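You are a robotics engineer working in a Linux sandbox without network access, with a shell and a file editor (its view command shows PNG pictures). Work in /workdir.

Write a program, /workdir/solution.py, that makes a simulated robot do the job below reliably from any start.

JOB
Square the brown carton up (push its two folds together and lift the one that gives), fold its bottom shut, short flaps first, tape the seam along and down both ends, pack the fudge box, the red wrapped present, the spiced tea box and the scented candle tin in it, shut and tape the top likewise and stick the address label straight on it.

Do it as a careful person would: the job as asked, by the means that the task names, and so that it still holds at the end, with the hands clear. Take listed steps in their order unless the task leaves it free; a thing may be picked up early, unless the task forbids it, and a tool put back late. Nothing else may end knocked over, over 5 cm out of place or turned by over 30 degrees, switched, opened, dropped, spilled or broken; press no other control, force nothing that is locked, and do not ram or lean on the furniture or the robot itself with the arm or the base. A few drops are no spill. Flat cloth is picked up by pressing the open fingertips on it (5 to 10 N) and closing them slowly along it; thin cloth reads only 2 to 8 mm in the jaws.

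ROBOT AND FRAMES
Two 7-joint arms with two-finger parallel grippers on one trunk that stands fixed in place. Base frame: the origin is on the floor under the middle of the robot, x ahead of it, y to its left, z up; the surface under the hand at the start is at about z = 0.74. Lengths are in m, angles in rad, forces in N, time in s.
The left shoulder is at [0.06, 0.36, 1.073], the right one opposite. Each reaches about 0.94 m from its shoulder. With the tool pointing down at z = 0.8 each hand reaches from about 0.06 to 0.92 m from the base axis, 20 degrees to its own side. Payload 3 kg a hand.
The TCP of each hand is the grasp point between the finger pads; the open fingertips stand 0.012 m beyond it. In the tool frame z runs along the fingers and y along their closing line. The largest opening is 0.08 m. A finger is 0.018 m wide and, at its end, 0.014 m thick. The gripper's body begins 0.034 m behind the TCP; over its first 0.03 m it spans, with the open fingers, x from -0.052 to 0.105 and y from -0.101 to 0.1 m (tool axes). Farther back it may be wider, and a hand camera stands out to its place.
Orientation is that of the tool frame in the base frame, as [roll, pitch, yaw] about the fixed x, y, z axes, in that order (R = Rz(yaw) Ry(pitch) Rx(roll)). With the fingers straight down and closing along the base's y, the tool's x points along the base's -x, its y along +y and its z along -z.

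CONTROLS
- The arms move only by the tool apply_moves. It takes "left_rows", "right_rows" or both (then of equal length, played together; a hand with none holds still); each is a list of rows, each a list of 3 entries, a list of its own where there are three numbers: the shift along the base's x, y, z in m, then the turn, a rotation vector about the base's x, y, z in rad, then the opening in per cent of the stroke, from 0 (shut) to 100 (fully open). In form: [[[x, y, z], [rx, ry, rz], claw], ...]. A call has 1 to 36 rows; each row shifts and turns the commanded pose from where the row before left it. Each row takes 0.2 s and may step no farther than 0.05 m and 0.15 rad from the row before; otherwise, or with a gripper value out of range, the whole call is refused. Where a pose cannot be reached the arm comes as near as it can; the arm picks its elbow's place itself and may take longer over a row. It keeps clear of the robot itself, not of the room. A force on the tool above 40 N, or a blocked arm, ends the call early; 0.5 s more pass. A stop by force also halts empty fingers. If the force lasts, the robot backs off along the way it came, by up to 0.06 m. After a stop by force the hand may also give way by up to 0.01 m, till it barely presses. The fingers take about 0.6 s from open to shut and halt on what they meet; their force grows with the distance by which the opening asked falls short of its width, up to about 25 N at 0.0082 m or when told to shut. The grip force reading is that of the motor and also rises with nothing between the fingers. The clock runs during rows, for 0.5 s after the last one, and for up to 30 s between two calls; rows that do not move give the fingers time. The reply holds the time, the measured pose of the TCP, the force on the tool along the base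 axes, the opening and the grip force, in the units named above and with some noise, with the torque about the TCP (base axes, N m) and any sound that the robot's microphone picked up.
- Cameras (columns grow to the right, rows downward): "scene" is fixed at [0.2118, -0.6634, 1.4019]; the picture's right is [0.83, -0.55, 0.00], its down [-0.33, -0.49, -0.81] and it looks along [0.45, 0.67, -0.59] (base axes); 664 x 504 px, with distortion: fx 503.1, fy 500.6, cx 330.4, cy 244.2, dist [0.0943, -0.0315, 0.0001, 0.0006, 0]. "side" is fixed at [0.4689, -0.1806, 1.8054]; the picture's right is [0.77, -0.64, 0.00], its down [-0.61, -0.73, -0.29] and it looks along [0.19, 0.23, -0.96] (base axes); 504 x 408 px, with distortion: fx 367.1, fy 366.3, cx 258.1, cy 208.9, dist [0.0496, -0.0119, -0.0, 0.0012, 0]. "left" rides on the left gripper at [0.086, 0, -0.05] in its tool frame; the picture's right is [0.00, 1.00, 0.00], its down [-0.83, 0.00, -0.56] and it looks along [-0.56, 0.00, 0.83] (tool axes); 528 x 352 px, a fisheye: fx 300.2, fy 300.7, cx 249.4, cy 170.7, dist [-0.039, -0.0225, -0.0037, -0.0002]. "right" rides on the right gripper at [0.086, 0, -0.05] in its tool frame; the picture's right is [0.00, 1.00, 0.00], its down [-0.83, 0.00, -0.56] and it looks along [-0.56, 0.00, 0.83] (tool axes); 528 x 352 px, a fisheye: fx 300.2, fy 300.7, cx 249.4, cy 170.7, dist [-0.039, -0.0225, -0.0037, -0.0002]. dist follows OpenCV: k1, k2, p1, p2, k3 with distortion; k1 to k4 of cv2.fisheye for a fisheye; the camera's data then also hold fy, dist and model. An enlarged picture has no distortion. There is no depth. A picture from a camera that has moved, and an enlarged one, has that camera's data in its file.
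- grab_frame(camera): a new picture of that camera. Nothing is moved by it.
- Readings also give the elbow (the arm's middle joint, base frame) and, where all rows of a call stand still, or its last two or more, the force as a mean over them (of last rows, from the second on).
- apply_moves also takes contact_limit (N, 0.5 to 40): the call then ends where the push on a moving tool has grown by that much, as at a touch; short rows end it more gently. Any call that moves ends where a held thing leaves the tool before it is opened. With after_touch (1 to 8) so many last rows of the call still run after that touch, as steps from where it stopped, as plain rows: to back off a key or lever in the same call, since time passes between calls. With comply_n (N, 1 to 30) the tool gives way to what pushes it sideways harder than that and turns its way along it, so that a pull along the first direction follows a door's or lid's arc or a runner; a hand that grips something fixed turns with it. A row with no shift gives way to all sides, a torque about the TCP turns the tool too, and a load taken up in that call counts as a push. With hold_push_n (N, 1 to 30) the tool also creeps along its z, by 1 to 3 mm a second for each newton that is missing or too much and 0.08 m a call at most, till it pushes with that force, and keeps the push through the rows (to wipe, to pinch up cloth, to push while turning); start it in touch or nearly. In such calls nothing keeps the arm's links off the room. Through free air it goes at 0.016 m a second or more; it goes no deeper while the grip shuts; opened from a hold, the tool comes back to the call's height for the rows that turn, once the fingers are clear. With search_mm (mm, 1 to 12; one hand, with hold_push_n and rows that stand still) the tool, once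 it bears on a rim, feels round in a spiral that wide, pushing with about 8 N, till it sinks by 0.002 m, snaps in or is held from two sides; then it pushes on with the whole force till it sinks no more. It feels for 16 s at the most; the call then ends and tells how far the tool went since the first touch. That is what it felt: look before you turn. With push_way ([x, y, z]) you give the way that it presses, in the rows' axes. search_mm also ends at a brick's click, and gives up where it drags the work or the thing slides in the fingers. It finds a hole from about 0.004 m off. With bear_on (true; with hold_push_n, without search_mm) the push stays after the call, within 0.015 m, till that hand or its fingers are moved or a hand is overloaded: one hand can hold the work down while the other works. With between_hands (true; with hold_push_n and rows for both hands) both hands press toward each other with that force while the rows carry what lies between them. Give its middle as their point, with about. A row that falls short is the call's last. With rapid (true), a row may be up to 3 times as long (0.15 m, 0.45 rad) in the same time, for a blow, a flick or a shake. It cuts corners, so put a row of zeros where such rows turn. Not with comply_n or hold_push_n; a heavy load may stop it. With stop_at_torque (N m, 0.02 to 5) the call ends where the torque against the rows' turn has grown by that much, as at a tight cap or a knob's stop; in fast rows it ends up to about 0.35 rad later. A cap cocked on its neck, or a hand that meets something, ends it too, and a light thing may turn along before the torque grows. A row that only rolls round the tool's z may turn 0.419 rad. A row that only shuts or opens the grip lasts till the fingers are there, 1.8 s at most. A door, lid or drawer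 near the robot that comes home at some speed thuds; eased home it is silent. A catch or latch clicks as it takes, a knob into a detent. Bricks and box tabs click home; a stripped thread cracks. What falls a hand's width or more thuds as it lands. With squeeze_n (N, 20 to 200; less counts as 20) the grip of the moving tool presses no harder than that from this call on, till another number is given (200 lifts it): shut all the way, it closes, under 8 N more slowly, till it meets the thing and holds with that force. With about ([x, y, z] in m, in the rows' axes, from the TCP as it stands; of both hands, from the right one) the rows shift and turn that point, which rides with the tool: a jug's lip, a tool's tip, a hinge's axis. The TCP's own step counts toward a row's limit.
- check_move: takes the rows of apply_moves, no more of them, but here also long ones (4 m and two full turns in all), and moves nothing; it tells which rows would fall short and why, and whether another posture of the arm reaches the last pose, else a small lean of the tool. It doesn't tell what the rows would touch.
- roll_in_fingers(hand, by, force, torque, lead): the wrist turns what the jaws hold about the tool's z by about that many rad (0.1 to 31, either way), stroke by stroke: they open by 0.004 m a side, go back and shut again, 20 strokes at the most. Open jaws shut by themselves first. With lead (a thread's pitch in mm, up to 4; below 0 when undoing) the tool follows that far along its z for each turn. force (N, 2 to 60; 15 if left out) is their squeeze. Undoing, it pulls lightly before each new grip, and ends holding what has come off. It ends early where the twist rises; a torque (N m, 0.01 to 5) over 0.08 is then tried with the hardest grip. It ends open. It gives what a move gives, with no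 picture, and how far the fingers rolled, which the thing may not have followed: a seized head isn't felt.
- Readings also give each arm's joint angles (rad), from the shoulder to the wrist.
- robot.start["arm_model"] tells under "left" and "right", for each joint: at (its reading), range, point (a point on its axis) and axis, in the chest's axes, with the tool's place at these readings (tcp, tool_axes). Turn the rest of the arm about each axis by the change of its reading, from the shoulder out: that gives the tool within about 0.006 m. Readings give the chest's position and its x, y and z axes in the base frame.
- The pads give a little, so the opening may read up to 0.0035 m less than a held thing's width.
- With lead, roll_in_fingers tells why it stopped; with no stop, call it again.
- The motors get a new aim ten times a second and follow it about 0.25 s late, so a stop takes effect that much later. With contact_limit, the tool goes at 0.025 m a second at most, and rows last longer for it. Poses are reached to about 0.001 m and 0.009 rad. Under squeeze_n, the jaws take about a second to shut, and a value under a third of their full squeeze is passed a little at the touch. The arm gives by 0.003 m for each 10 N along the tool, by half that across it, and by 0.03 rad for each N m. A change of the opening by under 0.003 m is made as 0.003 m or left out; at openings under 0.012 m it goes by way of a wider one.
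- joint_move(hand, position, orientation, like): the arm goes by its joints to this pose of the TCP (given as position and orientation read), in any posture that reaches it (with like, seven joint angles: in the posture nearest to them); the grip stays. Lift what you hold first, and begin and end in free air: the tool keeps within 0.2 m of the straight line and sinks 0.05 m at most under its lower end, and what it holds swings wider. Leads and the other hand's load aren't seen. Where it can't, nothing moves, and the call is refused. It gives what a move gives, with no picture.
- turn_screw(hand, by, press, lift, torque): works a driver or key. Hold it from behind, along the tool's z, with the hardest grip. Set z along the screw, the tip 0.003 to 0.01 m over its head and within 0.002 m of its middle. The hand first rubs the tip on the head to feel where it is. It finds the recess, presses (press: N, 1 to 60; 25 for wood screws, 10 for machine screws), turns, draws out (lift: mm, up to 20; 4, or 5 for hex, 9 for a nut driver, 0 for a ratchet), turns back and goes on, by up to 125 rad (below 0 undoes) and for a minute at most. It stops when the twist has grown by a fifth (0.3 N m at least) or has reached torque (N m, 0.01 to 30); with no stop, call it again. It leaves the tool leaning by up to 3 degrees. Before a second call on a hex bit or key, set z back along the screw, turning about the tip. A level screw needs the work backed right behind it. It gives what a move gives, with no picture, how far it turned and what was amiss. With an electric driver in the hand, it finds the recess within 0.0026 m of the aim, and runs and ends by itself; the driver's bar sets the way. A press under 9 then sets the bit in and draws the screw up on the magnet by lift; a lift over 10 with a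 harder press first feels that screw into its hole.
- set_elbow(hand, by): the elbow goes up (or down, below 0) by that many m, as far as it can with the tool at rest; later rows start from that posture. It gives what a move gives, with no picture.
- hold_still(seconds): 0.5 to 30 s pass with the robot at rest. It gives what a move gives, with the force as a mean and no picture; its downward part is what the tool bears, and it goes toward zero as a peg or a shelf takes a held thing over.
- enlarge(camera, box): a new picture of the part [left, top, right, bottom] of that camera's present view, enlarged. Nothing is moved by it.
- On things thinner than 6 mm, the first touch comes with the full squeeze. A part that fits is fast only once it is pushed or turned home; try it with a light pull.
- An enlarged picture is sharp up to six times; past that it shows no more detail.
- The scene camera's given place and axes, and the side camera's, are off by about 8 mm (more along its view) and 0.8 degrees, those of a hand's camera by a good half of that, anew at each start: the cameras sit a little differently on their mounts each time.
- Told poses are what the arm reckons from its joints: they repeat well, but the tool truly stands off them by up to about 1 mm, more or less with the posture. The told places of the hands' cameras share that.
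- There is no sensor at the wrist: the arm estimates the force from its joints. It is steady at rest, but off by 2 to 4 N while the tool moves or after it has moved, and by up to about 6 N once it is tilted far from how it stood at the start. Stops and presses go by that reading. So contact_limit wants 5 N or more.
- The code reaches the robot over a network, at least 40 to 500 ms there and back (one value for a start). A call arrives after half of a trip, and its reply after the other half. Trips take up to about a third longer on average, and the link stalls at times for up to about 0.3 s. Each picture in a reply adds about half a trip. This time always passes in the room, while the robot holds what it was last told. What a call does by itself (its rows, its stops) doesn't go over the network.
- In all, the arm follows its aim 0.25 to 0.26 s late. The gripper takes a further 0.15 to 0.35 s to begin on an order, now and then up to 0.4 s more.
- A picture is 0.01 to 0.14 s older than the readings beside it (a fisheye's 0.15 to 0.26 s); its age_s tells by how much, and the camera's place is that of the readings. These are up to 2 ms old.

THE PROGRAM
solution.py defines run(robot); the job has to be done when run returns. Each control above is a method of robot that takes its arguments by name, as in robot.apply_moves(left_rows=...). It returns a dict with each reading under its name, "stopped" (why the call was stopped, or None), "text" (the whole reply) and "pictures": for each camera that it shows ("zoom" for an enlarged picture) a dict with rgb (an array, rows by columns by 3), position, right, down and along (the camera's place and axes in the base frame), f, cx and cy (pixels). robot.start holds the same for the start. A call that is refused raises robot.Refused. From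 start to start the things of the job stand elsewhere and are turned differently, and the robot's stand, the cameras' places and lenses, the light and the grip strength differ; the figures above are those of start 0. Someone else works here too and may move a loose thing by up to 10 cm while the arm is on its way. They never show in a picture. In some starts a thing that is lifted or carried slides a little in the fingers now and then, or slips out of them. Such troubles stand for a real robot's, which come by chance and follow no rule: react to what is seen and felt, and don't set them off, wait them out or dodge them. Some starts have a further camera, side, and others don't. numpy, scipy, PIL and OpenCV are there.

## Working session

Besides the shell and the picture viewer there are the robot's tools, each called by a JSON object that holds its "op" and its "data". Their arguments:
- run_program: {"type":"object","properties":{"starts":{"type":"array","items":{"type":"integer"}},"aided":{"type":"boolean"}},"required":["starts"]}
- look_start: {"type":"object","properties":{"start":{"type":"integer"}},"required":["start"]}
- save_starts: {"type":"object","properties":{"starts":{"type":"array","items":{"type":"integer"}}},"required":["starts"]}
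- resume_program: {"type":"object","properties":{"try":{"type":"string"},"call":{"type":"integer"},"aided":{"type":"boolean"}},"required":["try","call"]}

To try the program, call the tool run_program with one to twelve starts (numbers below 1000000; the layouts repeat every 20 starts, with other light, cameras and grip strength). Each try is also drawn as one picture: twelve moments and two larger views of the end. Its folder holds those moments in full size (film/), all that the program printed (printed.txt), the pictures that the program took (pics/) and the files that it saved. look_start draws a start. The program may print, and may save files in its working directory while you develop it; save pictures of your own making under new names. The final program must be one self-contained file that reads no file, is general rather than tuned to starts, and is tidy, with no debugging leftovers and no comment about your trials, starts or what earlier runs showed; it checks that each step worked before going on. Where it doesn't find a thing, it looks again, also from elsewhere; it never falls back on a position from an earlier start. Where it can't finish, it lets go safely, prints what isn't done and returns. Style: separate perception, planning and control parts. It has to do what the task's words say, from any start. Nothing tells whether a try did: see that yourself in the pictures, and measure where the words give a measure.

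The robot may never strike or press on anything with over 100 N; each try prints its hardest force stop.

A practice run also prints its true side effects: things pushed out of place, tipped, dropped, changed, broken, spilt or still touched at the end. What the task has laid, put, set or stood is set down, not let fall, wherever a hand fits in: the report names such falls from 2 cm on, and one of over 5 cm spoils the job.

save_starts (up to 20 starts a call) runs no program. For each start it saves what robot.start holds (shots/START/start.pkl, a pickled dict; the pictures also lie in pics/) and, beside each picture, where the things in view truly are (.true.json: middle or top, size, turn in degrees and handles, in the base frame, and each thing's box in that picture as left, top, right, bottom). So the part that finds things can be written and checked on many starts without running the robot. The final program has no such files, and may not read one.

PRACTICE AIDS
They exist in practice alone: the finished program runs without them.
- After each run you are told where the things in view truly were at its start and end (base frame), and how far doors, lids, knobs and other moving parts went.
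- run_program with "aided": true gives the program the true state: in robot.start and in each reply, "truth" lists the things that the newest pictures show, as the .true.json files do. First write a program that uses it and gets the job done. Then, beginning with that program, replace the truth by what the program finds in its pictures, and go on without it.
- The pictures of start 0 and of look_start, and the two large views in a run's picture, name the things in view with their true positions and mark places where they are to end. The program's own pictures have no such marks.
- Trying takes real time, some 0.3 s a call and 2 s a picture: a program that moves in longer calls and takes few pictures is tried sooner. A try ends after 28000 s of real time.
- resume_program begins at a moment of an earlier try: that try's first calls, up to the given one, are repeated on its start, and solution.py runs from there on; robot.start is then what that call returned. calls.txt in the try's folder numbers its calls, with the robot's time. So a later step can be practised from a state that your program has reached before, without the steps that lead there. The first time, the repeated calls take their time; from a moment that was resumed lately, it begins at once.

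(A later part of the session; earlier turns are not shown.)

```bash
cd /workdir; cat src/30_plan.py
```

```text
# ======================================================================== planning

FLAT_PLACE = Place((0.57, -0.105, TABLE), 0)    # clear of the mat and the tape gun
BOTTOM_PLACE = Place((0.60, -0.09, TABLE), -14.5)  # where both arms reach all of the standing carton
TOP_PLACE = Place((0.582, -0.09, TABLE), -10.5)
TRAVEL_HEIGHT = 1.08


def look_pose(target, distance, bearing, tilt=26):
    """A hand whose camera sees `target` above the fingers, looking along `bearing`."""
    sight = sin(tilt) * heading(bearing) - cos(tilt) * Z
    R = rot(Z, bearing) @ rot(Y, 26 - tilt) @ DOWN
    return Pose(np.asarray(target) - distance * sight - R @ CAMERA_AT, R, 100)


def carton_looks(middle, distance=0.41):
    """Ways for both hands to look at the carton, the best first."""
    return [{hand: look_pose(middle, distance + farther, -bearing * SIDE[hand], tilt) for hand in HANDS}
            for farther, bearing, tilt in ((0, 65, 31), (0.04, 40, 38))]


def thing_looks(thing, place):
    """Ways to look at a thing on the table, the best first."""
    if thing == FLAT:
        return carton_looks(place.p, 0.48)
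    hand, distance, tilt = {GUN: ('right', 0.34, 20), LABEL: ('left', 0.24, 26)}.get(thing, ('left', 0.33, 26))
    tilt += np.interp(place.p[0], [0.78, 0.96], [0, 22])
    return [{hand: look_pose(place.p, distance + farther, -bearing * SIDE[hand], tilt)}
            for farther, bearing in ((0, 0), (0.04, 45), (0.06, -30))]


def table_looks():
    """Views of the whole table from differently turned hands."""
    targets = {hand: TABLE_MIDDLE + [-0.02, -0.07 + 0.29 * SIDE[hand], 0.04] for hand in HANDS}
    sides = [{hand: look_pose(targets[hand], distance, bearing - 10 * SIDE[hand], tilt) for hand in HANDS}
             for bearing, tilt, distance in ((0, 48, 0.40), (50, 26, 0.36), (10, 8, 0.36), (-20, 22, 0.42), (-55, 30, 0.35))]
    return sides + carton_looks(TABLE_MIDDLE - [0.05, 0.1, 0], 0.48)[:1]


def tape_looks(carton):
    """Each hand looks at one end wall."""
    return {'left': look_pose(carton.at(-0.11, 0, -0.03), 0.27, -50, 55),
            'right': look_pose(carton.at(0.11, 0, -0.03), 0.27, 115, 50)}


def held_looks(carton):
    """Ways for the right hand to look at the carton while the left one holds it shut."""
    return [look_pose(carton.at(0.02, 0, -0.04), 0.38, bearing, tilt) for bearing, tilt in ((112, 42), (85, 48))]


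def park_pose(hand):
    return Pose(np.array([0.5, -0.04 + 0.36 * SIDE[hand], TRAVEL_HEIGHT]), rot(Z, -45 * SIDE[hand]) @ DOWN)


def drag_poses(flat, lift=0.0):
    """Both hands' fingertips pressed on the flat carton, whose folds run along u."""
    return {hand: Pose(flat.at(0, 0.01 + 0.11 * SIDE[hand], 0.0192 + lift),
                       tool_axes(-Z, SIDE[hand] * flat.v), 70) for hand in HANDS}


# opening angle, rise of the left fold, squeeze, lean of the left and of the right hand
SQUARING = ((0, 0, .012, -10, 2), (1, 1, .012, -10, 2), (2, 2, .012, -10, 2), (4, 4, .012, -10, 2),
            (8, 8, .012, -10, 2), (15, 12, .008, -5, 2), (25, 15, .003, 0, 5), (40, 16, 0, 10, 10),
            (60, 24, 0, 20, 20), (75, 30, 0, 35, 30), (90, 34, 0, 45, 35))
OVERBEND = 0.0425   # each hand's way past square, from where the folds spring back to square
FOLD_HOLD = 0.012    # the folds are held this far from their middle, towards the bottom flaps


def fold_poses(flat, opened, rise, squeeze, left_lean, right_lean):
    """The fingers' sides against the two folds while the carton rocks on the crease between them."""
    crease = flat.at(-FOLD_HOLD, -0.035)
    fall = opened - rise
    contact = {'left': crease + (0.22 * cos(rise) + 0.001 - squeeze) * flat.v + (0.0055 + 0.22 * sin(rise)) * Z,
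               'right': crease - (0.15 * cos(fall) - squeeze) * flat.v + (0.005 + 0.15 * sin(fall)) * Z}
    poses = {}
    for hand, lean, depth in (('left', left_lean, 0.006), ('right', right_lean, 0.0045)):
        R = rot(flat.u, -SIDE[hand] * lean) @ tool_axes(-Z, SIDE[hand] * flat.v)
        poses[hand] = Pose(contact[hand] - R @ [-0.009, 0, TIP - depth], R, 48)
    return poses


def upending(flat):
    """Hand poses that lift the opened carton and stand it on its top flaps, and its middle then."""
    held = fold_poses(flat, *SQUARING[-1])
    axis = flat.at(-FOLD_HOLD, -0.006, 0.129)
    standing = TABLE + FLAP + WALL / 2 + FOLD_HOLD - axis[2]
    path = []
    for turn, rise in ((0, 0.045), (30, 0.055), (60, 0.05), (90, 0.035), (90, standing)):
        Q = rot(flat.v, turn)
        path.append({hand: Pose(axis + Q @ (pose.p - axis) + rise * Z - 0.008 * SIDE[hand] * flat.v, Q @ pose.R)
                     for hand, pose in held.items()})
    return path, axis


def flap_pinch(carton):
    return Pose(carton.hinge('left')[0] + 0.062 * Z, tool_axes(-Z, -carton.u), 45)


def flap_touch(carton, flap, angle, outside, lean, along=0.0, gap=0.0, grip=70, splay=0.0, overlap=0.018):
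    """Fingers that lean outwards and touch a flap near its edge, from outside or from inside.

    `splay` leans the hand to its left as well, away from the other arm."""
    hinge, inward = carton.hinge(flap)
    side = 1 if outside else -1
    reach = sin(angle) * inward + cos(angle) * Z
    face = sin(angle) * Z - cos(angle) * inward
    shaft = cos(lean) * Z - sin(lean) * inward
    out = -cos(lean) * inward - sin(lean) * Z
    if side * (angle + lean) < 0:
        tip = hinge + FLAP * reach + side * (0.0108 + gap) * out - overlap * shaft
    else:
        tip = hinge + (FLAP - overlap) * reach + side * (0.0108 + gap) * face
    return Pose(tip + 0.004 * shaft + along * carton.u, rot(out, splay) @ tool_axes(-shaft, out), grip)


def angles_between(start, end, step=12):
    return np.linspace(start, end, int(abs(end - start) / step) + 2)


def flap_sweep(carton, flap, start, end, outside, lean, **options):
    return [flap_touch(carton, flap, a, outside, lean, **options) for a in angles_between(start, end)]


def short_flap_push(carton, flap, angle, gap=0.0):
    lean, splay = np.interp(angle, [-10, 50], [4, 22]), np.interp(angle, [-50, -10], [10, 0])
    overlap = np.interp(angle, [-50, -10, 10, 60], [0.018, 0.009, 0.009, 0.018])
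    return flap_touch(carton, flap, angle, True, lean, gap=gap, splay=splay, overlap=overlap)


def crease_press(carton, flap, angle):
    """Fingertips that press a short flap past shut, so that it springs back less."""
    hinge, inward = carton.hinge(flap)
    depth = 0.024
    corner = hinge + (depth + 0.002) / np.tan(np.radians(angle - 90)) * inward - depth * Z
    R = tool_axes(-cos(16) * Z + sin(16) * inward, -inward)
    return Pose(corner - R @ [0.009, 0, TIP], R, 70)


def short_flap_hold(carton):
    """The gripper's body lies across both short flaps, leaving room for the right flap."""
    return Pose(carton.at(0, 0.036, -0.040), tool_axes(-Z, carton.v), 0)


HOLD_AT = -0.082    # where along the seam the left hand holds the long flaps down


def left_flap_push(carton, angle, gap=0.0):
    """Shut fingers behind the left flap, turned so that they can open across the seam afterwards."""
    hinge, inward = carton.hinge('left')
    lean = np.interp(angle, [-60, 20], [22, 0])
    reach = sin(angle) * inward + cos(angle) * Z
    face = sin(angle) * Z - cos(angle) * inward
    shaft = cos(lean) * Z - sin(lean) * inward
    out = -cos(lean) * inward - sin(lean) * Z
    if angle < -lean:
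        tip = hinge + FLAP * reach + (0.016 + gap) * out - 0.016 * shaft
    else:
        tip = hinge + (FLAP - 0.018) * reach + 0.0058 * face + 0.010 * out
    return Pose(tip + 0.008 * shaft + HOLD_AT * carton.u, tool_axes(-shaft, -carton.u), 0)


def seam_hold(carton, lift, grip, lean=28):
    """A fingertip on each long flap, with the hand leaning out over the near end."""
    R = rot(carton.v, -lean) @ tool_axes(-Z, -carton.u)
    return Pose(carton.at(HOLD_AT - 0.009, 0, BOARD / 2 + lift) - R @ [0.009, 0, TIP], R, grip)


def top_hold(carton, along, across, lean, lift):
    """Fingertips on the shut flaps, with the hand leaning out of the tape gun's way."""
    shaft = cos(lean) * Z + sin(lean) * carton.v
    return Pose(carton.at(along, across, 0.002 + lift) + TIP * shaft, tool_axes(-shaft, carton.v), 60)


# The gun is too nose-heavy for the pads alone, so the hand leans till the handle's end lies under it.
GUN_HOLD = rot(Y, -17.5) @ DOWN


def gun_grasp(gun):
    return Pose(gun.at(*GUN_GRIP), rot(Z, gun.yaw) @ GUN_HOLD, 55)


def gun_is_free(gun, carton):
    """Whether the gun lies so that the hand can take it for taping."""
    return (gun.lie == GUN and abs(wrap(gun.yaw)) < 50 and gun.p[0] < 0.76
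            and carton.local(gun.at(*GUN_GRIP))[1] < -HALF_SHORT - 0.14)


def gun_drag(gun, home):
    """Fingertips that press on the gun's hub and slide it home; they turn it late, when it has room."""
    upturned = gun.lie == UPTURNED_GUN
    start, goal = (place.at(GUN_HUB[0], 0 if upturned else GUN_HUB[1], 0.03) for place in (gun, home))
    inward = unit((home.at(-0.04, -0.09) - start) * [1, 1, 0])
    start = start - np.clip(start[0] - 0.915, 0, 0.045) * X
    turn = np.clip(wrap(home.yaw - gun.yaw), -110, 110)
    path = []
    for t in np.linspace(0, 1, 9):
        point = start + t * (goal - start) * [1, 1, 0]
        lean = np.interp(point[0], [0.76, 0.92], [0, 38])
        R = rot(Z, turn * t * t) @ tool_axes(-cos(lean) * Z - sin(lean) * inward, inward)
        path.append(Pose(point - R @ [0.009 * min(1, lean / 10), 0, TIP], R, 32 if upturned else 70))
    return path


def gun_flip(gun, home):
    """Held by the handle's end, the gun swings in the jaws: it is raised till it hangs, turned and laid down again."""
    end, length = np.array([-0.128, 0.0175, 0]), 0.284
    R = rot(Z, gun.yaw) @ DOWN
    raising = [Pose(gun.at(*end) + length * ((1 - cos(a)) * gun.u + sin(a) * Z) - 0.007 * Z, rot(gun.v, -0.6 * a) @ R)
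               for a in range(0, 76, 15)]
    above = raising[-1].p * [1, 1, 0] + (TABLE + length + 0.05) * Z
    turning = [Pose(above, rot(Z, a) @ R) for a in (0, 90, 180 - gun.yaw)]
    goal = Place(home.at(*end * [1, -1, 1]) * [1, 1, 0] + TABLE * Z, 0)
    laying = [Pose(goal.at(along, 0, up), rot(goal.v, -lean) @ tool_axes(-Z, goal.u)) for along, up, lean in
              ((0.22, 0.31, 30), (0.2, 0.27, 30), (0.125, 0.235, 30), (0.055, 0.17, 25), (0.016, 0.095, 15), (0, 0.032, 5))]
    return raising, turning + laying[:1], laying[1:]


def gun_pose(carton, along, up, pitch, wind=0.0, across=0.0):
    """The hand that holds the gun's roller at a point of the seam's plane, nose down by `pitch`.

    The jaws give like a spring about their axis; `wind` turns the hand on, to press with that spring."""
    axes = rot(Z, carton.yaw) @ rot(Y, pitch) @ rot(X, 90)
    return Pose(carton.at(along, across, up) + axes @ (GUN_GRIP - GUN_ROLLER), rot(carton.v, wind) @ axes @ GUN_HOLD)


def gun_upright(carton):
    """The gun is turned nose down low over the free table beside the carton."""
    return gun_pose(carton, 0.16, TABLE + 0.07 - carton.p[2], 86, across=-0.26)


def gun_path(carton, marks, step):
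    path = []
    for a, b in zip(np.array(marks[:-1]), np.array(marks[1:])):
        n = int(np.ceil(max(np.hypot(*(b - a)[:2]) / step, abs(b[2] - a[2]) / 4, abs(b[3] - a[3]) / 1.5, 1)))
        path += [gun_pose(carton, *(a + (b - a) * k / n)) for k in range(1, n + 1)]
    return path


# the roller's way as (along the seam, above the rim, pitch of the gun, wind)
TAPE_READY = (0.142, -0.040, 86, 0)
TAPE_START = [TAPE_READY, (0.122, -0.040, 86, 0), (0.122, -0.040, 86, 8)]
TAPE_UP = [TAPE_START[-1], (0.122, -0.015, 84, 8), (0.121, -0.002, 72, 3), (0.119, 0.007, 64, 1),
           (0.113, 0.011, 62, 0), (0.075, 0.011, 62, 0)]
TAPE_ALONG = [TAPE_UP[-1], (-0.095, 0.011, 62, 0)]
TAPE_OVER = [TAPE_ALONG[-1], (-0.136, 0.011, 62, 0), (-0.136, 0.004, 45, 0), (-0.132, -0.003, 19, 0),
             (-0.121, -0.003, 19, 0)]
TAPE_DOWN = [TAPE_OVER[-1], (-0.119, -0.010, 19, 0), (-0.119, -0.060, 19, 0)]
TAPE_CUT = [TAPE_DOWN[-1], (-0.122, -0.060, 35, 0), (-0.1235, -0.060, 51, 0)]
TAPE_LEAVE = [TAPE_CUT[-1], (-0.145, -0.060, 58, 0), (-0.235, -0.050, 80, 0)]


def clamp_poses(carton, height, pitch, roll, gap):
    """Level hands whose fingertips face each other on the long walls, rolled about their common axis."""
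    poses = {}
    for hand in HANDS:
        out = SIDE[hand] * carton.v
        R = rot(np.cross(out, Z), pitch) @ rot(carton.v, -roll) @ tool_axes(-out, Z)
        touch = np.array([*carton.p[:2], height]) + (HALF_SHORT + BOARD / 2 + gap) * out
        poses[hand] = Pose(touch + (0.004 + 0.005 * sin(pitch)) * out - 0.008 * R[:, 2], R, 80)
    return poses


# Where an item goes: the hand's place along and across the seam, its lean along the seam (to
# pass the short wall), its lean from the camera's side and how far off its middle the item is held.
Slot = namedtuple('Slot', 'along across lean tilt off_middle')
SLOTS = {FUDGE.name: Slot(0.057, -0.004, 20, 9, 0), PRESENT.name: Slot(-0.057, -0.004, -20, 9, 0),
         TEA.name: Slot(0, -0.006, 0, 8, 0.018), CANDLE.name: Slot(0, 0.042, 0, 20, 0)}
GRASP_DEPTH = 0.001    # of the TCP below an item's top


def item_grasp(place):
    """`place` is the middle of the item's top; the camera looks along u."""
    item = place.lie
    slot = SLOTS[item.name]
    R = rot(place.v, slot.tilt) @ tool_axes(-Z, -place.u)
    return Pose(place.at(-slot.off_middle, 0, -GRASP_DEPTH), R, 100 * (item.width + 0.026) / STROKE)


def item_release(item, carton):
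    slot = SLOTS[item.name]
    R = rot(carton.v, -slot.lean) @ rot(carton.u, slot.tilt) @ tool_axes(-Z, carton.v)
    hang = (item.height - GRASP_DEPTH) * cos(slot.lean) + item.width / 2 * abs(sin(slot.lean))
    height = max(TABLE + 0.009 + hang, 0.793 if slot.lean else 0)
    return Pose(np.array([*carton.at(slot.along, slot.across)[:2], height]), R)


LABEL_BITE = 0.010    # how far in from its end the label is pinched


def label_hand(place, along, up, pitch, grip=None):
    """Fingertips at a point over the label's middle line, closing across the label's face."""
    fingers = cos(pitch) * place.u - sin(pitch) * Z
    return Pose(place.at(along, 0, up) - TIP * fingers, tool_axes(fingers, place.v), grip)


def label_press(place, along, lift, lean, grip):
    shaft = cos(lean) * Z + sin(lean) * place.u
    return Pose(place.at(along, 0, lift + 0.009 * abs(sin(lean))) + TIP * shaft,
                tool_axes(-shaft, place.u if lean > 0 else -place.u), grip)


def label_place(carton):
    return Place(carton.at(0, 0.035, BOARD / 2), carton.yaw)
```

```bash
cd /workdir; cat src/40_control.py src/90_dev.py
```

```text
# ========================================================================= control


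class Trouble(Exception):
    """An attempt did not work."""


class Failure(Exception):
    """A step did not work in any of its attempts."""


def swing_and_twist(hand, R):
    """Splits a hand's orientation into its lean and its turn, within the wrist's range."""
    axis = np.cross(-Z, R[:, 2])
    lean = np.arctan2(np.linalg.norm(axis), -R[2, 2])
    swing = axis * lean / max(np.linalg.norm(axis), 1e-9)
    x = Rotation.from_rotvec(-swing).apply(R[:, 0])
    return swing, wrap(np.degrees(np.arctan2(-x[1], -x[0])), about=-70 * SIDE[hand])


def in_steps(starts, paths, step, turn):
    """The hands' paths as whole poses that are reached together and lie at most `step` and `turn` apart."""
    ways = {hand: [starts[hand]] for hand in paths}
    for i in range(max(map(len, paths.values()))):
        legs = {}
        for hand, path in paths.items():
            at = ways[hand][-1]
            goal = Pose(*(old if new is None else new for old, new in zip(at, path[min(i, len(path) - 1)])))
            legs[hand] = at, goal.p - at.p, rotvec(goal.R @ at.R.T), goal.grip
        n = max(1, *(int(np.ceil(max(np.linalg.norm(shift) / step, np.linalg.norm(spin) / turn) - 1e-6))
                     for _, shift, spin, _ in legs.values()))
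        for hand, (at, shift, spin, grip) in legs.items():
            ways[hand] += [Pose(at.p + t * shift, Rotation.from_rotvec(t * spin).as_matrix() @ at.R, grip)
                           for t in np.arange(1, n + 1) / n]
    return {hand: way[1:] for hand, way in ways.items()}


def as_rows(poses):
    return [[np.round(b.p - a.p, 7).tolist(), np.round(rotvec(b.R @ a.R.T), 7).tolist(), float(b.grip)]
            for a, b in zip(poses, poses[1:])]


def raised(hand, point, height):
    """The point lifted to `height`, and drawn in towards the shoulder where the arm would be stretched."""
    if point[2] >= height:
        return point
    out = (point - SHOULDER[hand]) * [1, 1, 0]
    return SHOULDER[hand] * [1, 1, 0] + out * min(1, 0.76 / np.linalg.norm(out)) + height * Z


class Arms:
    """Plays paths of absolute hand poses and keeps the newest readings."""

    def __init__(self, robot):
        self.robot = robot
        self.reading = dict(robot.start)
        self.aim = {hand: self.measured(hand)._replace(grip=min(100, 100 * self.opening(hand) / STROKE))
                    for hand in HANDS}
        self.heard = ''

    def measured(self, hand):
        R = Rotation.from_euler('xyz', self.reading[hand + '_orientation']).as_matrix()
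        return Pose(np.array(self.reading[hand + '_position'], float), R)

    def opening(self, hand):
        return self.reading[hand + '_opening']

    def force(self, hand):
        return np.array(self.reading[hand + '_force'], float)

    def clamping(self, axis):
        return (self.force('left') - self.force('right')) @ axis / 2

    def holds(self, hand, width):
        return abs(self.opening(hand) - width) < 0.006 and self.aim[hand].grip == 0

    def adopt_measured(self, *hands):
        for hand in hands:
            self.aim[hand] = self.measured(hand)._replace(grip=self.aim[hand].grip)

    def move(self, left=None, right=None, step=0.04, turn=0.13, wait=0, may_stop=False, slack=0.012, **options):
        """Takes a pose or a list of poses for each hand; parts of a pose that are None stay as they are.

        Raises Trouble if the path is stopped (unless `may_stop`) or a pose is missed by over `slack`."""
        paths = {hand: [path] if isinstance(path, Pose) else list(path)
                 for hand, path in zip(HANDS, (left, right)) if path is not None}
        paths = {hand: path + [Pose()] * wait for hand, path in paths.items()}
        self.heard = ''
        while any(paths.values()):
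            paths = in_steps(self.aim, paths, step, turn)
            rows = {hand + '_rows': as_rows([self.aim[hand]] + path[:36]) for hand, path in paths.items()}
            reply = self.robot.apply_moves(**rows, **options)
            self.reading.update(reply)
            self.heard += ''.join(line for line in reply['text'].splitlines() if 'heard' in line)
            short = re.search(r'out of reach\D*(\d+)', reply['text'])
            done = int(short.group(1)) if short else 36
            self.aim.update({hand: path[:done][-1] for hand, path in paths.items()})
            if reply['stopped'] or short:
                missed = max(np.linalg.norm(self.measured(hand).p - self.aim[hand].p) for hand in paths)
                self.adopt_measured(*paths)
                if reply['stopped'] and may_stop:
                    return
                if reply['stopped'] or missed > slack:
                    raise Trouble(reply['stopped'] or 'a pose was out of reach')
            paths = {hand: path[done:] for hand, path in paths.items()}

    def move_both(self, path, **options):
        """Plays a list of {hand: pose}."""
        return self.move(**{hand: [poses[hand] for poses in path] for hand in HANDS}, **options)

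    def shift(self, by, hands=HANDS, **options):
        return self.move(**{hand: shifted(self.aim[hand], by) for hand in hands}, **options)

    def part(self, axis, by, **options):
        """Moves each hand outwards along `axis`, which points to the left."""
        return self.move(**{hand: shifted(self.aim[hand], by * SIDE[hand] * axis) for hand in HANDS}, **options)

    def grip(self, hand, opening, **options):
        self.move(**{hand: Pose(grip=opening)}, wait=2, **options)

    def bear_down(self, hand, force, rows=8):
        """Presses down with `force`, which lasts till that hand is moved."""
        self.move(**{hand: Pose()}, wait=rows, hold_push_n=force, bear_on=True, push_way=[0, 0, -1])
        self.adopt_measured(hand)

    def travel(self, left=None, right=None, height=TRAVEL_HEIGHT, wait=0, **options):
        """Through free air: up to `height`, across with the wrist turning its feasible way, and down."""
        goals = {hand: goal for hand, goal in zip(HANDS, (left, right)) if goal is not None}
        paths = {}
        for hand, goal in goals.items():
            start = self.aim[hand]
            a, b = (raised(hand, pose.p, height) for pose in (start, goal))
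            (swing_a, twist_a), (swing_b, twist_b) = (swing_and_twist(hand, pose.R) for pose in (start, goal))
            paths[hand] = [Pose(a)]
            for t in (0.25, 0.5, 0.75, 1):
                lean = Rotation.from_rotvec(swing_a + t * (swing_b - swing_a)).as_matrix()
                paths[hand].append(Pose(a + t * (b - a), lean @ rot(Z, twist_a + t * (twist_b - twist_a)) @ DOWN,
                                        goal.grip))
            paths[hand] += [Pose(goal.p + min(above, b[2] - goal.p[2]) * Z) for above in (0.036, 0.018) if goal.p[2] < 0.88]
            paths[hand].append(goal)
        self.move(**paths, step=0.048, turn=0.145, wait=wait, **options)
        self.true_up(*goals)

    def true_up(self, *hands):
        """In free air: takes out what presses and stops have left between the aim and the real pose."""
        goals = {}
        for hand in hands:
            aim, real = self.aim[hand], self.measured(hand)
            if np.linalg.norm(aim.p - real.p) > 0.0018 or np.linalg.norm(rotvec(aim.R @ real.R.T)) > 0.016:
                goals[hand] = aim
                self.adopt_measured(hand)
        if goals:
            self.move(**goals)

    def unwind(self, *hands):
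        """In free air: undoes the twist that builds up between an arm's first and third joint."""
        for hand in hands:
            joints = list(self.reading[hand + '_joint angles'])
            if abs(joints[2]) > 0.7:
                joints[:3] = wrap(joints[0] + joints[2], 2 * np.pi), 0.0, 0.0
                try:
                    self.reading.update(self.robot.joint_move(hand=hand, position=self.reading[hand + '_position'],
                                                              orientation=self.reading[hand + '_orientation'], like=joints))
                except self.robot.Refused:
                    pass

    def picture(self, hand):
        return self.robot.grab_frame(camera=hand)['pictures'][hand]

import sys, time, traceback, pickle
_DATA = open('data.pkl', 'wb')
np.set_printoptions(precision=4, suppress=True, linewidth=200)
_LOG = open('log.txt', 'w'); TRUTH = {}; FRESH = {}
def log(*a): print(*a, file=_LOG, flush=True)
def true_flat():
    t = TRUTH['brown carton']; return Place([*(np.array(t['centre']) + 0.075 * heading(t['yaw']))[:2], TABLE], t['yaw'] + 90)
def true_wall():
    w = [(180 - t['now'] if 'back' in n else t['now']) for n, t in FRESH.items() if n.endswith('wall') and 'now' in t]
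    return w[0] if w else 90
def true_carton(near):
    t = TRUTH['brown carton']; c = np.array(t['centre']); sg = 1 if c[2] > 0.83 else -1; w = true_wall(); yaw = t['yaw']
    m = c + HALF_SHORT * heading(yaw + sg * w)
    if 'brown carton back wall' in FRESH: m = (c + FRESH['brown carton back wall']['centre']) / 2
    if 'brown carton left wall' in FRESH and 'brown carton right wall' in FRESH:
        d = np.array(FRESH['brown carton right wall']['centre']) - FRESH['brown carton left wall']['centre']; yaw = np.degrees(np.arctan2(d[1], d[0]))
    return Carton([*m[:2], RIM_ON_FLAPS if sg > 0 else RIM_ON_BOTTOM], wrap(yaw, 180, near.yaw), sg * (w - 90))
def state():
    o = []; c = FRESH.get('brown carton')
    if c: o.append('C%s y%s t%s' % (c['centre'], c['yaw'], c['tilt']))
    o += sorted('%s=%.0f' % (''.join(w[0] for w in n.split()[2:-1]) + ('W' if n.endswith('wall') else ''), t['now']) for n, t in FRESH.items() if n.startswith('brown carton ') and 'now' in t)
    o += ['%s%s y%s t%s' % (n.split()[-1][:3] if 'gun' in n or 'label' in n else n[:5], t['centre'], t['yaw'], t['tilt']) for n, t in FRESH.items() if n in WATCH]
    return ' '.join(o)
WATCH = set(); JOB = []
class Spy:
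    def __init__(s, r, n0=0): s.r = r; s.start = r.start; s.Refused = r.Refused; s.n = n0; s.last = {}; s.el = dict(left=0, right=0); s.note(r.start)
    def note(s, reply):
        if reply.get('truth') is not None:
            FRESH.clear(); FRESH.update({t['name']: t for t in reply['truth']}); TRUTH.update(FRESH)
    def __getattr__(s, name):
        def call(**kw):
            reply = getattr(s.r, name)(**kw); s.n += 1; s.note(reply)
            f = sys._getframe(1); who = []
            while f:
                if isinstance(f.f_locals.get('self'), Job): who.append('%s:%d' % (f.f_code.co_name, f.f_lineno))
                f = f.f_back
            extra = [l for l in reply['text'].split('\n') if not l.startswith(('time', 'left_', 'right_', 'chest', 'left joints', 'right joints', 'stops so far'))]
            if name == 'apply_moves':
                hs = ' '.join('%s%s o%.1f' % (h[0].upper(), np.round(reply[h + '_force']).astype(int).tolist(), reply[h + '_opening'] * 1000) for h in HANDS) + ' q%.2f g%.0f' % (reply['right_torque'][1], reply['right_grip_force'])
                log(s.n, 't%.0f' % reply['time'], who[0] if who else '', hs, '|', state(), *(['!!', reply['stopped']] if reply['stopped'] else []), *[e[:200] for e in extra])
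            elif name == 'joint_move': log(s.n, 't%.0f' % reply['time'], 'joint_move', kw['hand'], s.last[kw['hand'] + '_joint angles'], reply[kw['hand'] + '_joint angles'], *[e[:150] for e in extra])
            elif name != 'grab_frame': log(s.n, name, who[:2], state())
            s.last.update({k: v for k, v in reply.items() if k not in ('pictures', 'truth', 'arm_model')})
            pickle.dump(dict(s.last, mounts=JOB[0].eyes.mounts if JOB else None, whites=dict(JOB[0].eyes.whites) if JOB else None, n=s.n, call=name, kw={k: v for k, v in kw.items() if 'rows' not in k}, who=who, fresh=dict(FRESH), known=dict(TRUTH) if name == 'grab_frame' else None), _DATA); _DATA.flush()
            s.el = {h: reply.get(h + '_elbow', s.el[h]) for h in HANDS}
            return reply
        return call
def dev_run(robot):
    job = Job(Spy(robot, CALL0)); steps = job.steps(); JOB.append(job)
    try: main(job, steps)
    except Exception as e: log("EXC", repr(e)[:200], [(f.name, f.lineno) for f in traceback.extract_tb(e.__traceback__)][2:]); print(repr(e)[:150])
def play(job, steps, a=0, b=99):
    for i, (name, f) in list(enumerate(steps))[a:b]:
        log('=====', i, name); WATCH.clear()
        WATCH.update([name[9:]] if name.startswith('pack') else ['address label'] if 'label' in name else ['red tape gun']); f()
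CALL0 = 0
def main(job, steps): play(job, steps)
run = dev_run
_print = print
def print(*a, **k):
    if 'file' not in k: _print('PRINT', *a, file=_LOG, flush=True); a = [str(x)[:110] for x in a]
    _print(*a, **k)
_locate, _find, _carton = locate, Eyes.find, Eyes.carton
_LAST = []
def locate(*a, **k):
    s = _locate(*a, **k); _LAST.append('e%.2f c%.2f' % s[1:]); return s
def _f(views, lies, *a, **k):
    thing = lies[0]; _LAST.clear(); p = _find(views, lies, *a, **k); thing = p.lie if p else thing; name = getattr(thing, 'name', thing); err = ''
    key = {FLAT: 'brown carton', GUN: 'red tape gun', UPTURNED_GUN: 'red tape gun'}.get(name, name); t = TRUTH.get(key)
    if p and t:
        T = true_flat() if thing == FLAT else Place(np.array(t['centre']) + getattr(thing, 'height', 0) / 2 * Z, t['yaw'] + 90 * (thing == LABEL))
        err = 'err %s %.1f%s' % (np.round((p.p - T.p) * 1000, 1), wrap(p.yaw - T.yaw, 180) * (thing != CANDLE), '' if key in FRESH else ' stale')
    log('SEE', name, getattr(thing, 'height', ''), len(views), _LAST, p and '%s %.1f' % (p.p, p.yaw), err); return p
def _c(self, views, near, **k):
    _LAST.clear(); c = _carton(self, views, near, **k); err = ''
    if c and 'brown carton' in FRESH: T = true_carton(c); err = 'err %s %.1f %.1f' % (np.round((c.p - T.p) * 1000, 1), c.yaw - T.yaw, c.shear - T.shear)
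    log('SEE carton', len(views), _LAST, c and '%s y%.1f s%.1f %s' % (c.p, c.yaw, c.shear, [round(c.flaps[f]) for f in FLAPS]), err); return c
Eyes.find, Eyes.carton = staticmethod(_f), _c
```

```bash
cd /workdir; cat src/50_job.py
```

```text
# ============================================================================= job

GENTLE, LOOSE, FIRM = 20, 25, 200    # squeeze of the jaws in N
TRIES = 3


def is_off(place, goal, distance, turn):
    return np.linalg.norm((place.p - goal.p)[:2]) > distance or abs(wrap(place.yaw - goal.yaw)) > turn


class Job:
    def __init__(self, robot):
        self.arms = Arms(robot)
        self.eyes = Eyes(self.arms)
        self.places = {}        # where each thing was last seen
        self.carton = None
        self.gun_home = None

    def repeat(self, action, check, hands=HANDS, tries=TRIES):
        """Does `action` till `check`, which names a fault or gives None, finds nothing amiss."""
        for _ in range(tries):
            try:
                action()
            except Trouble as trouble:
                print('Trouble: %s' % trouble)
                self.withdraw(*hands)
            try:
                fault = check()
            except Trouble as trouble:
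                fault = str(trouble)
            if not fault:
                return
            print('Fault: %s' % fault)
        raise Failure(fault)

    def withdraw(self, *hands):
        """Raises the hands clear of the work."""
        for hand in hands:
            self.arms.adopt_measured(hand)
            self.arms.move(**{hand: Pose(raised(hand, self.arms.aim[hand].p, 1.03))}, step=0.02, may_stop=True, slack=1)

    # --------------------------------------------------------------------- looking

    def look(self, **poses):
        self.arms.travel(**poses, wait=1, slack=0.2)
        return [self.eyes.view(hand) for hand in poses]

    def survey(self):
        views = self.eyes.calibrate([view for poses in table_looks() for view in self.look(**poses)])
        for thing in (FLAT, GUN, LABEL, *ITEMS):
            self.places[thing] = self.eyes.find(views[-2:] + views[6:8] + views[2:4], [thing])
        self.gun_home = self.places[GUN] or self.find(GUN)

    def find(self, thing, hands=HANDS):
        """Looks where the thing was last seen, from several sides if need be, and then all over the table."""
        near, place = self.places.get(thing), None
        for poses in thing_looks(thing, near) if near else ():
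            place = place or self.eyes.find(self.look(**poses), [near.lie], near)
        self.places[thing] = place or self.search(thing, hands)
        return self.places[thing]

    def search(self, thing, hands):
        """Finds a thing that may be anywhere and lie on any of its sides."""
        for looks in (table_looks()[1::2], table_looks()[::2]):
            views = [view for poses in looks for view in self.look(**{hand: poses[hand] for hand in hands})]
            near = self.eyes.find(views, lies_of(thing), least=0.5)
            if near:
                views = [view for poses in thing_looks(thing, near) for view in self.look(**poses)]
                place = self.eyes.find(views, lies_of(thing), near, reach=0.04, least=0.62)
                if place:
                    return place
        raise Trouble('the %s was not found' % getattr(thing, 'name', thing))

    def hover_over(self, thing, hand, hover, height, find=None):
        """Brings the hand to the thing and gives its place as seen from there, in case it was moved."""
        for _ in range(TRIES):
            place = find() if find else self.find(thing, [hand])
            self.arms.travel(**{hand: hover(place)}, height=height, wait=1)
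            place = self.eyes.find([self.eyes.view(hand)], [place.lie], place, reach=0.008, swing=6, least=0.55)
            if place:
                self.places[thing] = None
                return place
        raise Trouble('the %s does not stay in place' % getattr(thing, 'name', thing))

    def find_carton(self):
        for poses in carton_looks(self.carton.p):
            views = self.look(**poses)
            self.arms.unwind(*HANDS)
            carton = self.eyes.carton(views, self.carton)
            if carton:
                self.carton = carton
                return views
        raise Trouble('the standing carton was not found')

    def find_held_carton(self):
        for pose in held_looks(self.carton):
            carton = self.eyes.carton(self.look(right=pose), self.carton, held=True)
            if carton:
                self.carton = carton
                return
        raise Trouble('the long flaps are not down')

    # ------------------------------------------------------------------ setting up

    def drag_flat(self):
        arms, flat = self.arms, self.find(FLAT)
        arms.travel(**drag_poses(flat, 0.02), height=0.9)
        arms.move(**drag_poses(flat, 0.006), step=0.008)
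        arms.move(**drag_poses(flat), step=0.002, wait=1)
        way = [Place(flat.p + t * (FLAT_PLACE.p - flat.p), flat.yaw + t * (FLAT_PLACE.yaw - flat.yaw))
               for t in np.linspace(0.2, 1, 5)]
        arms.move_both([drag_poses(place) for place in way], step=0.012, turn=0.06)
        self.places[FLAT] = Place(FLAT_PLACE.p, FLAT_PLACE.yaw, FLAT)

    def flat_fault(self):
        if is_off(self.find(FLAT), FLAT_PLACE, 0.018, 4):
            return 'the flat carton is not where it can be opened'

    def open_carton(self):
        """Pushes the folds together, lifts the one that gives, stands the carton up and bends it square."""
        self.repeat(self.drag_flat, self.flat_fault)
        arms, flat = self.arms, self.places[FLAT]
        path, middle = upending(flat)
        self.carton = Carton((*middle[:2], RIM_ON_FLAPS), flat.yaw + 62, 8)
        ready = fold_poses(flat, 0, 0, -0.006, *SQUARING[0][3:])
        arms.travel(**{hand: shifted(pose, 0.02 * Z) for hand, pose in ready.items()}, height=0.9)
        arms.move(**{hand: shifted(pose, 0.004 * Z) for hand, pose in ready.items()}, step=0.008)
        arms.move(**ready, step=0.001)
        try:
            arms.move(**fold_poses(flat, *SQUARING[0]), step=0.006, turn=0.06)
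            if arms.clamping(flat.v) < 10:
                raise Trouble('the fingers missed the folds')
            for stages in (SQUARING[1:3], SQUARING[3:5], SQUARING[5:]):
                arms.move_both([fold_poses(flat, *stage) for stage in stages], step=0.006, turn=0.06)
            if arms.clamping(flat.v) > 15:
                raise Trouble('the fold did not give')
            arms.move_both(path, step=0.01, turn=0.06)
            arms.part(flat.v, -OVERBEND, step=0.005)
            arms.robot.hold_still(seconds=14)
            arms.part(flat.v, OVERBEND, step=0.008)
        finally:
            arms.part(flat.v, 0.018, step=0.008, may_stop=True)
        arms.shift(0.24 * Z)

    def opening_fault(self):
        self.find_carton()

    def carry_carton(self):
        """Takes the carton by a flap to where it is taped."""
        arms, carton = self.arms, self.carton
        goal = Carton((*BOTTOM_PLACE.p[:2], carton.p[2]), BOTTOM_PLACE.yaw)
        take, put = flap_pinch(carton), flap_pinch(goal)._replace(grip=None)
        arms.travel(left=shifted(take, 0.04 * Z), right=park_pose('right'))
        arms.move(left=take, step=0.015)
        try:
            arms.grip('left', 0, squeeze_n=GENTLE)
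            arms.move(left=[shifted(take._replace(grip=None), 0.02 * Z), shifted(put, 0.02 * Z), put], step=0.015, turn=0.08)
        finally:
            arms.grip('left', 45)
        self.carton = goal

    def carrying_fault(self):
        self.find_carton()
        if is_off(self.carton, BOTTOM_PLACE, 0.012, 4):
            return 'the carton is not where it can be taped'

    def set_up(self):
        self.repeat(self.open_carton, self.opening_fault)
        self.repeat(self.carry_carton, self.carrying_fault)

    # ----------------------------------------------------------------------- flaps

    def spread_flaps(self, flaps):
        """`flaps` gives each hand one of two opposite flaps, so that their pushes cancel."""
        arms, carton = self.arms, self.carton.squared(0.5)
        inside = {hand: flap_touch(carton, flap, 0, False, 18, gap=0.008) for hand, flap in flaps.items()}
        arms.travel(**{hand: shifted(pose, 0.04 * Z) for hand, pose in inside.items()})
        arms.move(**{hand: [inside[hand]] + flap_sweep(carton, flap, 0, -130, False, 18)
                     + flap_sweep(carton, flap, -118, -50, False, 18, gap=0.003) for hand, flap in flaps.items()})
        self.carton.flaps.update(dict.fromkeys(flaps.values(), SPREAD))

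    def flap_fault(self, flaps, angle):
        self.find_carton()
        for flap in flaps:
            if abs(self.carton.flaps[flap] - angle) > 22:
                return 'the %s flap stands at %.0f degrees instead of %.0f' % (flap, self.carton.flaps[flap], angle)

    def spread(self, **flaps):
        self.repeat(lambda: self.spread_flaps(flaps), lambda: self.flap_fault(flaps.values(), SPREAD))

    def fold_short_flaps(self):
        arms, carton = self.arms, self.carton.squared()
        flaps = {'left': 'near', 'right': 'far'}
        start = min(carton.flaps['near'], carton.flaps['far'])
        start -= 12 * (start < -20)
        behind = {hand: short_flap_push(carton, flap, start, gap=0.012) for hand, flap in flaps.items()}
        arms.travel(**{hand: shifted(pose, 0.05 * Z) for hand, pose in behind.items()})
        arms.move(**{hand: [behind[hand]] + [short_flap_push(carton, flap, a) for a in angles_between(start, 70)]
                     + [crease_press(carton, flap, 125)] for hand, flap in flaps.items()}, step=0.015, wait=1)
        arms.move(**{hand: short_flap_push(carton, flap, 40) for hand, flap in flaps.items()}, step=0.02)
        self.carton.flaps.update(near=CREASED, far=CREASED)

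    def fold_long_flaps(self):
        """Ends with the left hand holding both flaps down."""
        arms, carton = self.arms, self.carton.squared()
        left_start, right_start = (min(carton.flaps[flap] - 25, 40) for flap in ('left', 'right'))
        push = dict(outside=True, lean=35, along=0.075, grip=0)
        behind = flap_touch(carton, 'right', right_start, gap=0.015, **push)
        if carton.flaps['right'] < 20:
            hold = short_flap_hold(carton)
            arms.travel(left=shifted(hold, 0.09 * Z), right=shifted(behind, 0.08 * Z))
            arms.move(left=hold, right=behind, step=0.012)
            arms.move(right=flap_sweep(carton, 'right', right_start, 50, **push))
            arms.move(left=shifted(hold, 0.10 * Z + 0.015 * carton.v), step=0.02)
        else:
            arms.travel(left=park_pose('left'), right=behind)
        behind = left_flap_push(carton, left_start, gap=0.015)
        arms.travel(left=shifted(behind, 0.10 * Z), height=0.9)
        arms.move(left=behind, right=flap_sweep(carton, 'right', 60, 82, **push), step=0.02)
        arms.move(right=flap_touch(carton, 'right', SHUT, **push), step=0.003)
        arms.bear_down('right', 18)
        arms.move(left=[left_flap_push(carton, a) for a in angles_between(left_start, 88)] + [seam_hold(carton, 0.0005, 0)])
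        arms.grip('left', 90)
        arms.move(left=seam_hold(carton, -0.003, 90), step=0.005)
        arms.shift(0.06 * Z - 0.03 * carton.v, ['right'])
        arms.bear_down('left', 16)
        self.carton = Carton(carton.p, carton.yaw, 0, dict.fromkeys(FLAPS, SHUT))

    # ------------------------------------------------------------------------ tape

    def drag_gun(self, gun):
        arms, path = self.arms, gun_drag(gun, self.gun_home)
        arms.travel(right=shifted(path[0], 0.03 * Z), height=self.carton.p[2] + 0.1)
        arms.move(right=path[0], step=0.008)
        arms.bear_down('right', 14)
        sunk = arms.aim['right'].p - path[0].p
        arms.move(right=[shifted(pose, sunk) for pose in path[1:]], step=0.012, turn=0.08, hold_push_n=14, push_way=[0, 0, -1])
        self.withdraw('right')

    def flip_gun(self, gun):
        arms = self.arms
        raising, turning, laying = gun_flip(gun, self.gun_home)
        arms.travel(right=shifted(raising[0], 0.04 * Z)._replace(grip=60), height=0.9)
        arms.move(right=raising[0], step=0.01)
        arms.grip('right', 0, squeeze_n=LOOSE)
        try:
            arms.move(right=raising[1:], step=0.015)
            arms.move(right=turning, step=0.02)
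            arms.move(right=laying, step=0.01)
        finally:
            arms.grip('right', 60)

    def right_gun(self):
        """One step towards the gun lying in its place with the roll up."""
        gun, home = self.places[GUN] or self.find(GUN, ['right']), self.gun_home
        self.places[GUN] = None
        if gun.lie == GUN or is_off(gun, home, 0.035, 18):
            self.drag_gun(gun)
            self.places[GUN] = Place(home.p, home.yaw, gun.lie)
        else:
            self.flip_gun(gun)
            self.places[GUN] = home

    def gun_lie_fault(self):
        if not gun_is_free(self.find(GUN, ['right']), self.carton):
            return 'the tape gun does not lie ready'

    def ready_gun(self):
        if self.gun_lie_fault():
            self.repeat(self.right_gun, self.gun_lie_fault, ['right'], tries=7)
            self.find_held_carton()
            self.find(GUN, ['right'])
        return self.places[GUN]

    def fetch_gun(self):
        arms = self.arms
        if not arms.holds('right', HANDLE_WIDTH):
            gun = self.hover_over(GUN, 'right', lambda place: shifted(gun_grasp(place), 0.08 * Z), 0.9, self.ready_gun)
            arms.move(right=[shifted(gun_grasp(gun), 0.04 * Z), gun_grasp(gun)], step=0.01)
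            arms.grip('right', 0, squeeze_n=FIRM)
            if not arms.holds('right', HANDLE_WIDTH):
                arms.grip('right', 60)
                raise Trouble('the tape gun was missed')
            arms.shift(0.11 * Z, ['right'], step=0.02)
        arms.travel(right=gun_upright(self.carton), height=0)

    def gun_fault(self):
        if not self.arms.holds('right', HANDLE_WIDTH):
            return 'the tape gun is not in the hand'

    def put_gun_back(self):
        arms = self.arms
        if not arms.holds('right', HANDLE_WIDTH):
            return self.right_gun()
        grasp = gun_grasp(self.gun_home)._replace(grip=None)
        arms.travel(right=shifted(grasp, 0.025 * Z), height=self.carton.p[2] + 0.22)
        arms.move(right=shifted(grasp, 0.001 * Z), step=0.005)
        arms.grip('right', 60)
        self.places[GUN] = self.gun_home

    def gun_place_fault(self):
        gun = None if self.arms.holds('right', HANDLE_WIDTH) else self.find(GUN, ['right'])
        if not gun or gun.lie != GUN or is_off(gun, self.gun_home, 0.035, 18):
            return 'the tape gun is not back in its place'

    def hold_top(self, along, across, lean, force):
        arms = self.arms
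        arms.move(left=[shifted(arms.aim['left'], 0.025 * Z), top_hold(self.carton, along, across, lean, 0.03)])
        arms.true_up('left')
        arms.move(left=top_hold(self.carton, along, across, lean, 0.004), step=0.012)
        arms.bear_down('left', force, rows=10)

    def draw_tape(self):
        """Up the far end, along the seam and down the near end, where the tape is cut."""
        arms, carton = self.arms, self.carton
        arms.move(right=gun_pose(carton, 0.158, -0.03, 86), step=0.025)
        arms.move(right=gun_pose(carton, *TAPE_READY), step=0.01)
        arms.true_up('right')
        arms.move(right=gun_path(carton, TAPE_START, 0.003), wait=2)
        for wind in (12, 16, 20):
            if 'rip' not in arms.heard:
                arms.move(right=gun_pose(carton, *TAPE_START[-1][:3], wind), turn=0.03, wait=2)
        arms.move(right=gun_path(carton, TAPE_UP, 0.005), wait=2)
        self.hold_top(0, 0.058, 40, 16)
        arms.move(right=gun_path(carton, TAPE_ALONG, 0.008), wait=2)
        self.hold_top(0.065, 0.005, 26, 20)
        arms.move(right=gun_path(carton, TAPE_OVER, 0.004), wait=2)
        arms.move(right=gun_path(carton, TAPE_DOWN, 0.004), wait=2)
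        arms.move(right=gun_path(carton, TAPE_CUT, 0.005), wait=2)
        arms.move(right=gun_path(carton, TAPE_LEAVE, 0.008))
        arms.travel(left=park_pose('left'))

    def tape_shut(self):
        self.fold_long_flaps()
        self.find_held_carton()
        try:
            self.repeat(self.fetch_gun, self.gun_fault, ['right'])
            self.draw_tape()
        finally:
            if not self.places[GUN]:
                self.repeat(self.put_gun_back, self.gun_place_fault, ['right'], tries=7)

    def tape_fault(self):
        views = self.look(**tape_looks(self.carton)) + self.find_carton()
        if min(self.carton.flaps.values()) < 80:
            return 'the flaps did not stay shut'
        bare = self.eyes.bare_parts(views, self.carton)
        if bare:
            return 'there is no tape on the ' + ' and the '.join(bare)

    def shut_and_tape(self):
        self.repeat(self.fold_short_flaps, lambda: self.flap_fault(('near', 'far'), CREASED))
        self.repeat(self.tape_shut, self.tape_fault)

    def close_bottom(self):
        self.spread(left='left', right='right')
        self.shut_and_tape()

    def turn_over(self):
        arms, carton = self.arms, self.carton
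        low, air, high, squeeze = 0.8265, 0.94, 0.8355, -0.004
        arms.travel(**clamp_poses(carton, low + 0.13, 12, 0, 0.04))
        arms.move(**clamp_poses(carton, low, 12, 0, 0.015))
        arms.move(**clamp_poses(carton, low, 12, 0, squeeze), step=0.005, wait=2)
        arms.move_both([clamp_poses(carton, low + 0.02, 12, 0, squeeze), clamp_poses(carton, air, 0, 0, squeeze)],
                       step=0.02, turn=0.08)
        carton = Carton((*TOP_PLACE.p[:2], RIM_ON_BOTTOM), TOP_PLACE.yaw)
        arms.move_both([clamp_poses(carton, air, 0, roll, squeeze) for roll in (0, 60, 120, 180)])
        arms.move(**clamp_poses(carton, high + 0.02, 14, 180, squeeze), step=0.02, turn=0.08)
        arms.move(**clamp_poses(carton, high, 14, 180, squeeze), step=0.004)
        arms.move(**clamp_poses(carton, high, 14, 180, 0.015), step=0.008)
        arms.move(**clamp_poses(carton, high + 0.15, 14, 180, 0.04))
        self.carton = carton
        self.find_carton()

    # --------------------------------------------------------------------- packing

    def open_top(self):
        self.spread(left='left', right='right')
        self.spread(left='near', right='far')

    def set_down(self, item, release):
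        arms = self.arms
        arms.travel(left=shifted(release, 0.13 * Z), height=max(release.p[2] + 0.13, 0.92))
        arms.move(left=shifted(release, 0.07 * Z), step=0.02)
        arms.move(left=release, step=0.005, contact_limit=9, may_stop=True)
        if not arms.holds('left', item.width) or arms.measured('left').p[2] > release.p[2] + 0.045:
            raise Trouble('the %s could not be set down' % item.name)
        arms.grip('left', 100 * (item.width + 0.008) / STROKE)
        arms.shift(0.13 * Z, ['left'], step=0.02)

    def carry_in(self, item):
        arms = self.arms
        arms.travel(right=park_pose('right'))
        place = self.hover_over(item, 'left', lambda place: shifted(item_grasp(place), 0.07 * Z), 0.9)
        item, grasp = place.lie, item_grasp(place)
        arms.move(left=[shifted(grasp, 0.03 * Z), grasp], step=0.012)
        arms.grip('left', 0, squeeze_n=GENTLE)
        if not arms.holds('left', item.width):
            arms.grip('left', grasp.grip)
            raise Trouble('the %s was missed' % item.name)
        try:
            arms.shift(0.04 * Z, ['left'], step=0.015)
            self.set_down(item, item_release(item, self.carton))
        finally:
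            if arms.holds('left', item.width):
                self.set_down(item, grasp._replace(grip=None))

    def packing_fault(self, *items):
        views = self.find_carton()
        for item in items:
            if not self.eyes.is_inside(views, item, self.carton):
                return 'the %s is not in the carton' % item.name

    def pack(self, item):
        self.repeat(lambda: self.carry_in(item), lambda: self.packing_fault(item), ['left'])

    # ----------------------------------------------------------------------- label

    def peel_label(self):
        arms, end = self.arms, -LABEL_SIZE[0] / 2
        label = self.hover_over(LABEL, 'left', lambda place: label_hand(place, end - 0.03, 0.02, 35, 40), 0.95)
        arms.move(left=[label_hand(label, end - 0.02, 0, 35), label_hand(label, end + LABEL_BITE, 0, 35)], step=0.01)
        arms.grip('left', 0, squeeze_n=FIRM)
        arms.move(left=[label_hand(label, end + 0.004, 0.015, 35), label_hand(label, end - 0.02, 0.05, 35)], step=0.006)

    def lay_label(self):
        """The left hand lays the label's free end down, the right one pins it and the left one smooths it."""
        arms, place = self.arms, label_place(self.carton)
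        arms.travel(right=park_pose('right'))
        self.peel_label()
        arms.travel(left=label_hand(place, -0.025, 0.11, 35), height=0.96, wait=1)
        arms.move(left=[label_hand(place, *mark) for mark in
                        ((-0.021, 0.08, 35), (-0.029, 0.06, 35), (-0.042, 0.035, 40), (-0.044, 0.022, 42))], step=0.005)
        arms.travel(right=shifted(label_press(place, 0.04, 0.06, 22, 0), 0.03 * place.u), height=1.0)
        arms.move(right=[label_press(place, 0.04, 0.01, 22, 0), label_press(place, 0.04, -0.0035, 22, 0)], step=0.008)
        arms.grip('left', 12)
        arms.move(left=[label_hand(place, -0.058, 0.020, 42), label_hand(place, -0.07, 0.022, 42)], step=0.003)
        arms.move(left=[label_hand(place, -0.10, 0.05, 42), shifted(label_hand(place, -0.10, 0.08, 42), 0.15 * place.v)])
        arms.shift(0.03 * Z, ['right'])
        arms.travel(left=park_pose('left'), right=park_pose('right'), height=0.95)
        path = []
        for along in np.linspace(0.046, -0.046, 5):
            path += [label_press(place, along, lift, 0, 45) for lift in (0.008, -0.003, -0.003, 0.008)]
        arms.travel(left=path[0], height=0.95)
        arms.move(left=path, step=0.008)

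    def label_fault(self):
        views = self.find_carton()
        goal = label_place(self.carton)
        label = self.eyes.find(views, [LABEL], goal, reach=0.08, swing=45, level=goal.p[2])
        if not label:
            return 'the label is not on the carton'
        if abs(label.yaw - goal.yaw) > 8:
            return 'the label is crooked'

    def stick_label(self):
        self.repeat(self.lay_label, self.label_fault)

    def steps(self):
        return [('look the table over', self.survey), ('square the carton up', self.set_up),
                ('shut and tape the bottom', self.close_bottom), ('turn the carton over', self.turn_over),
                ('open the top', self.open_top),
                *(('pack the ' + item.name, lambda item=item: self.pack(item)) for item in ITEMS),
                ('shut and tape the top', self.shut_and_tape), ('stick the label on', self.stick_label)]
```

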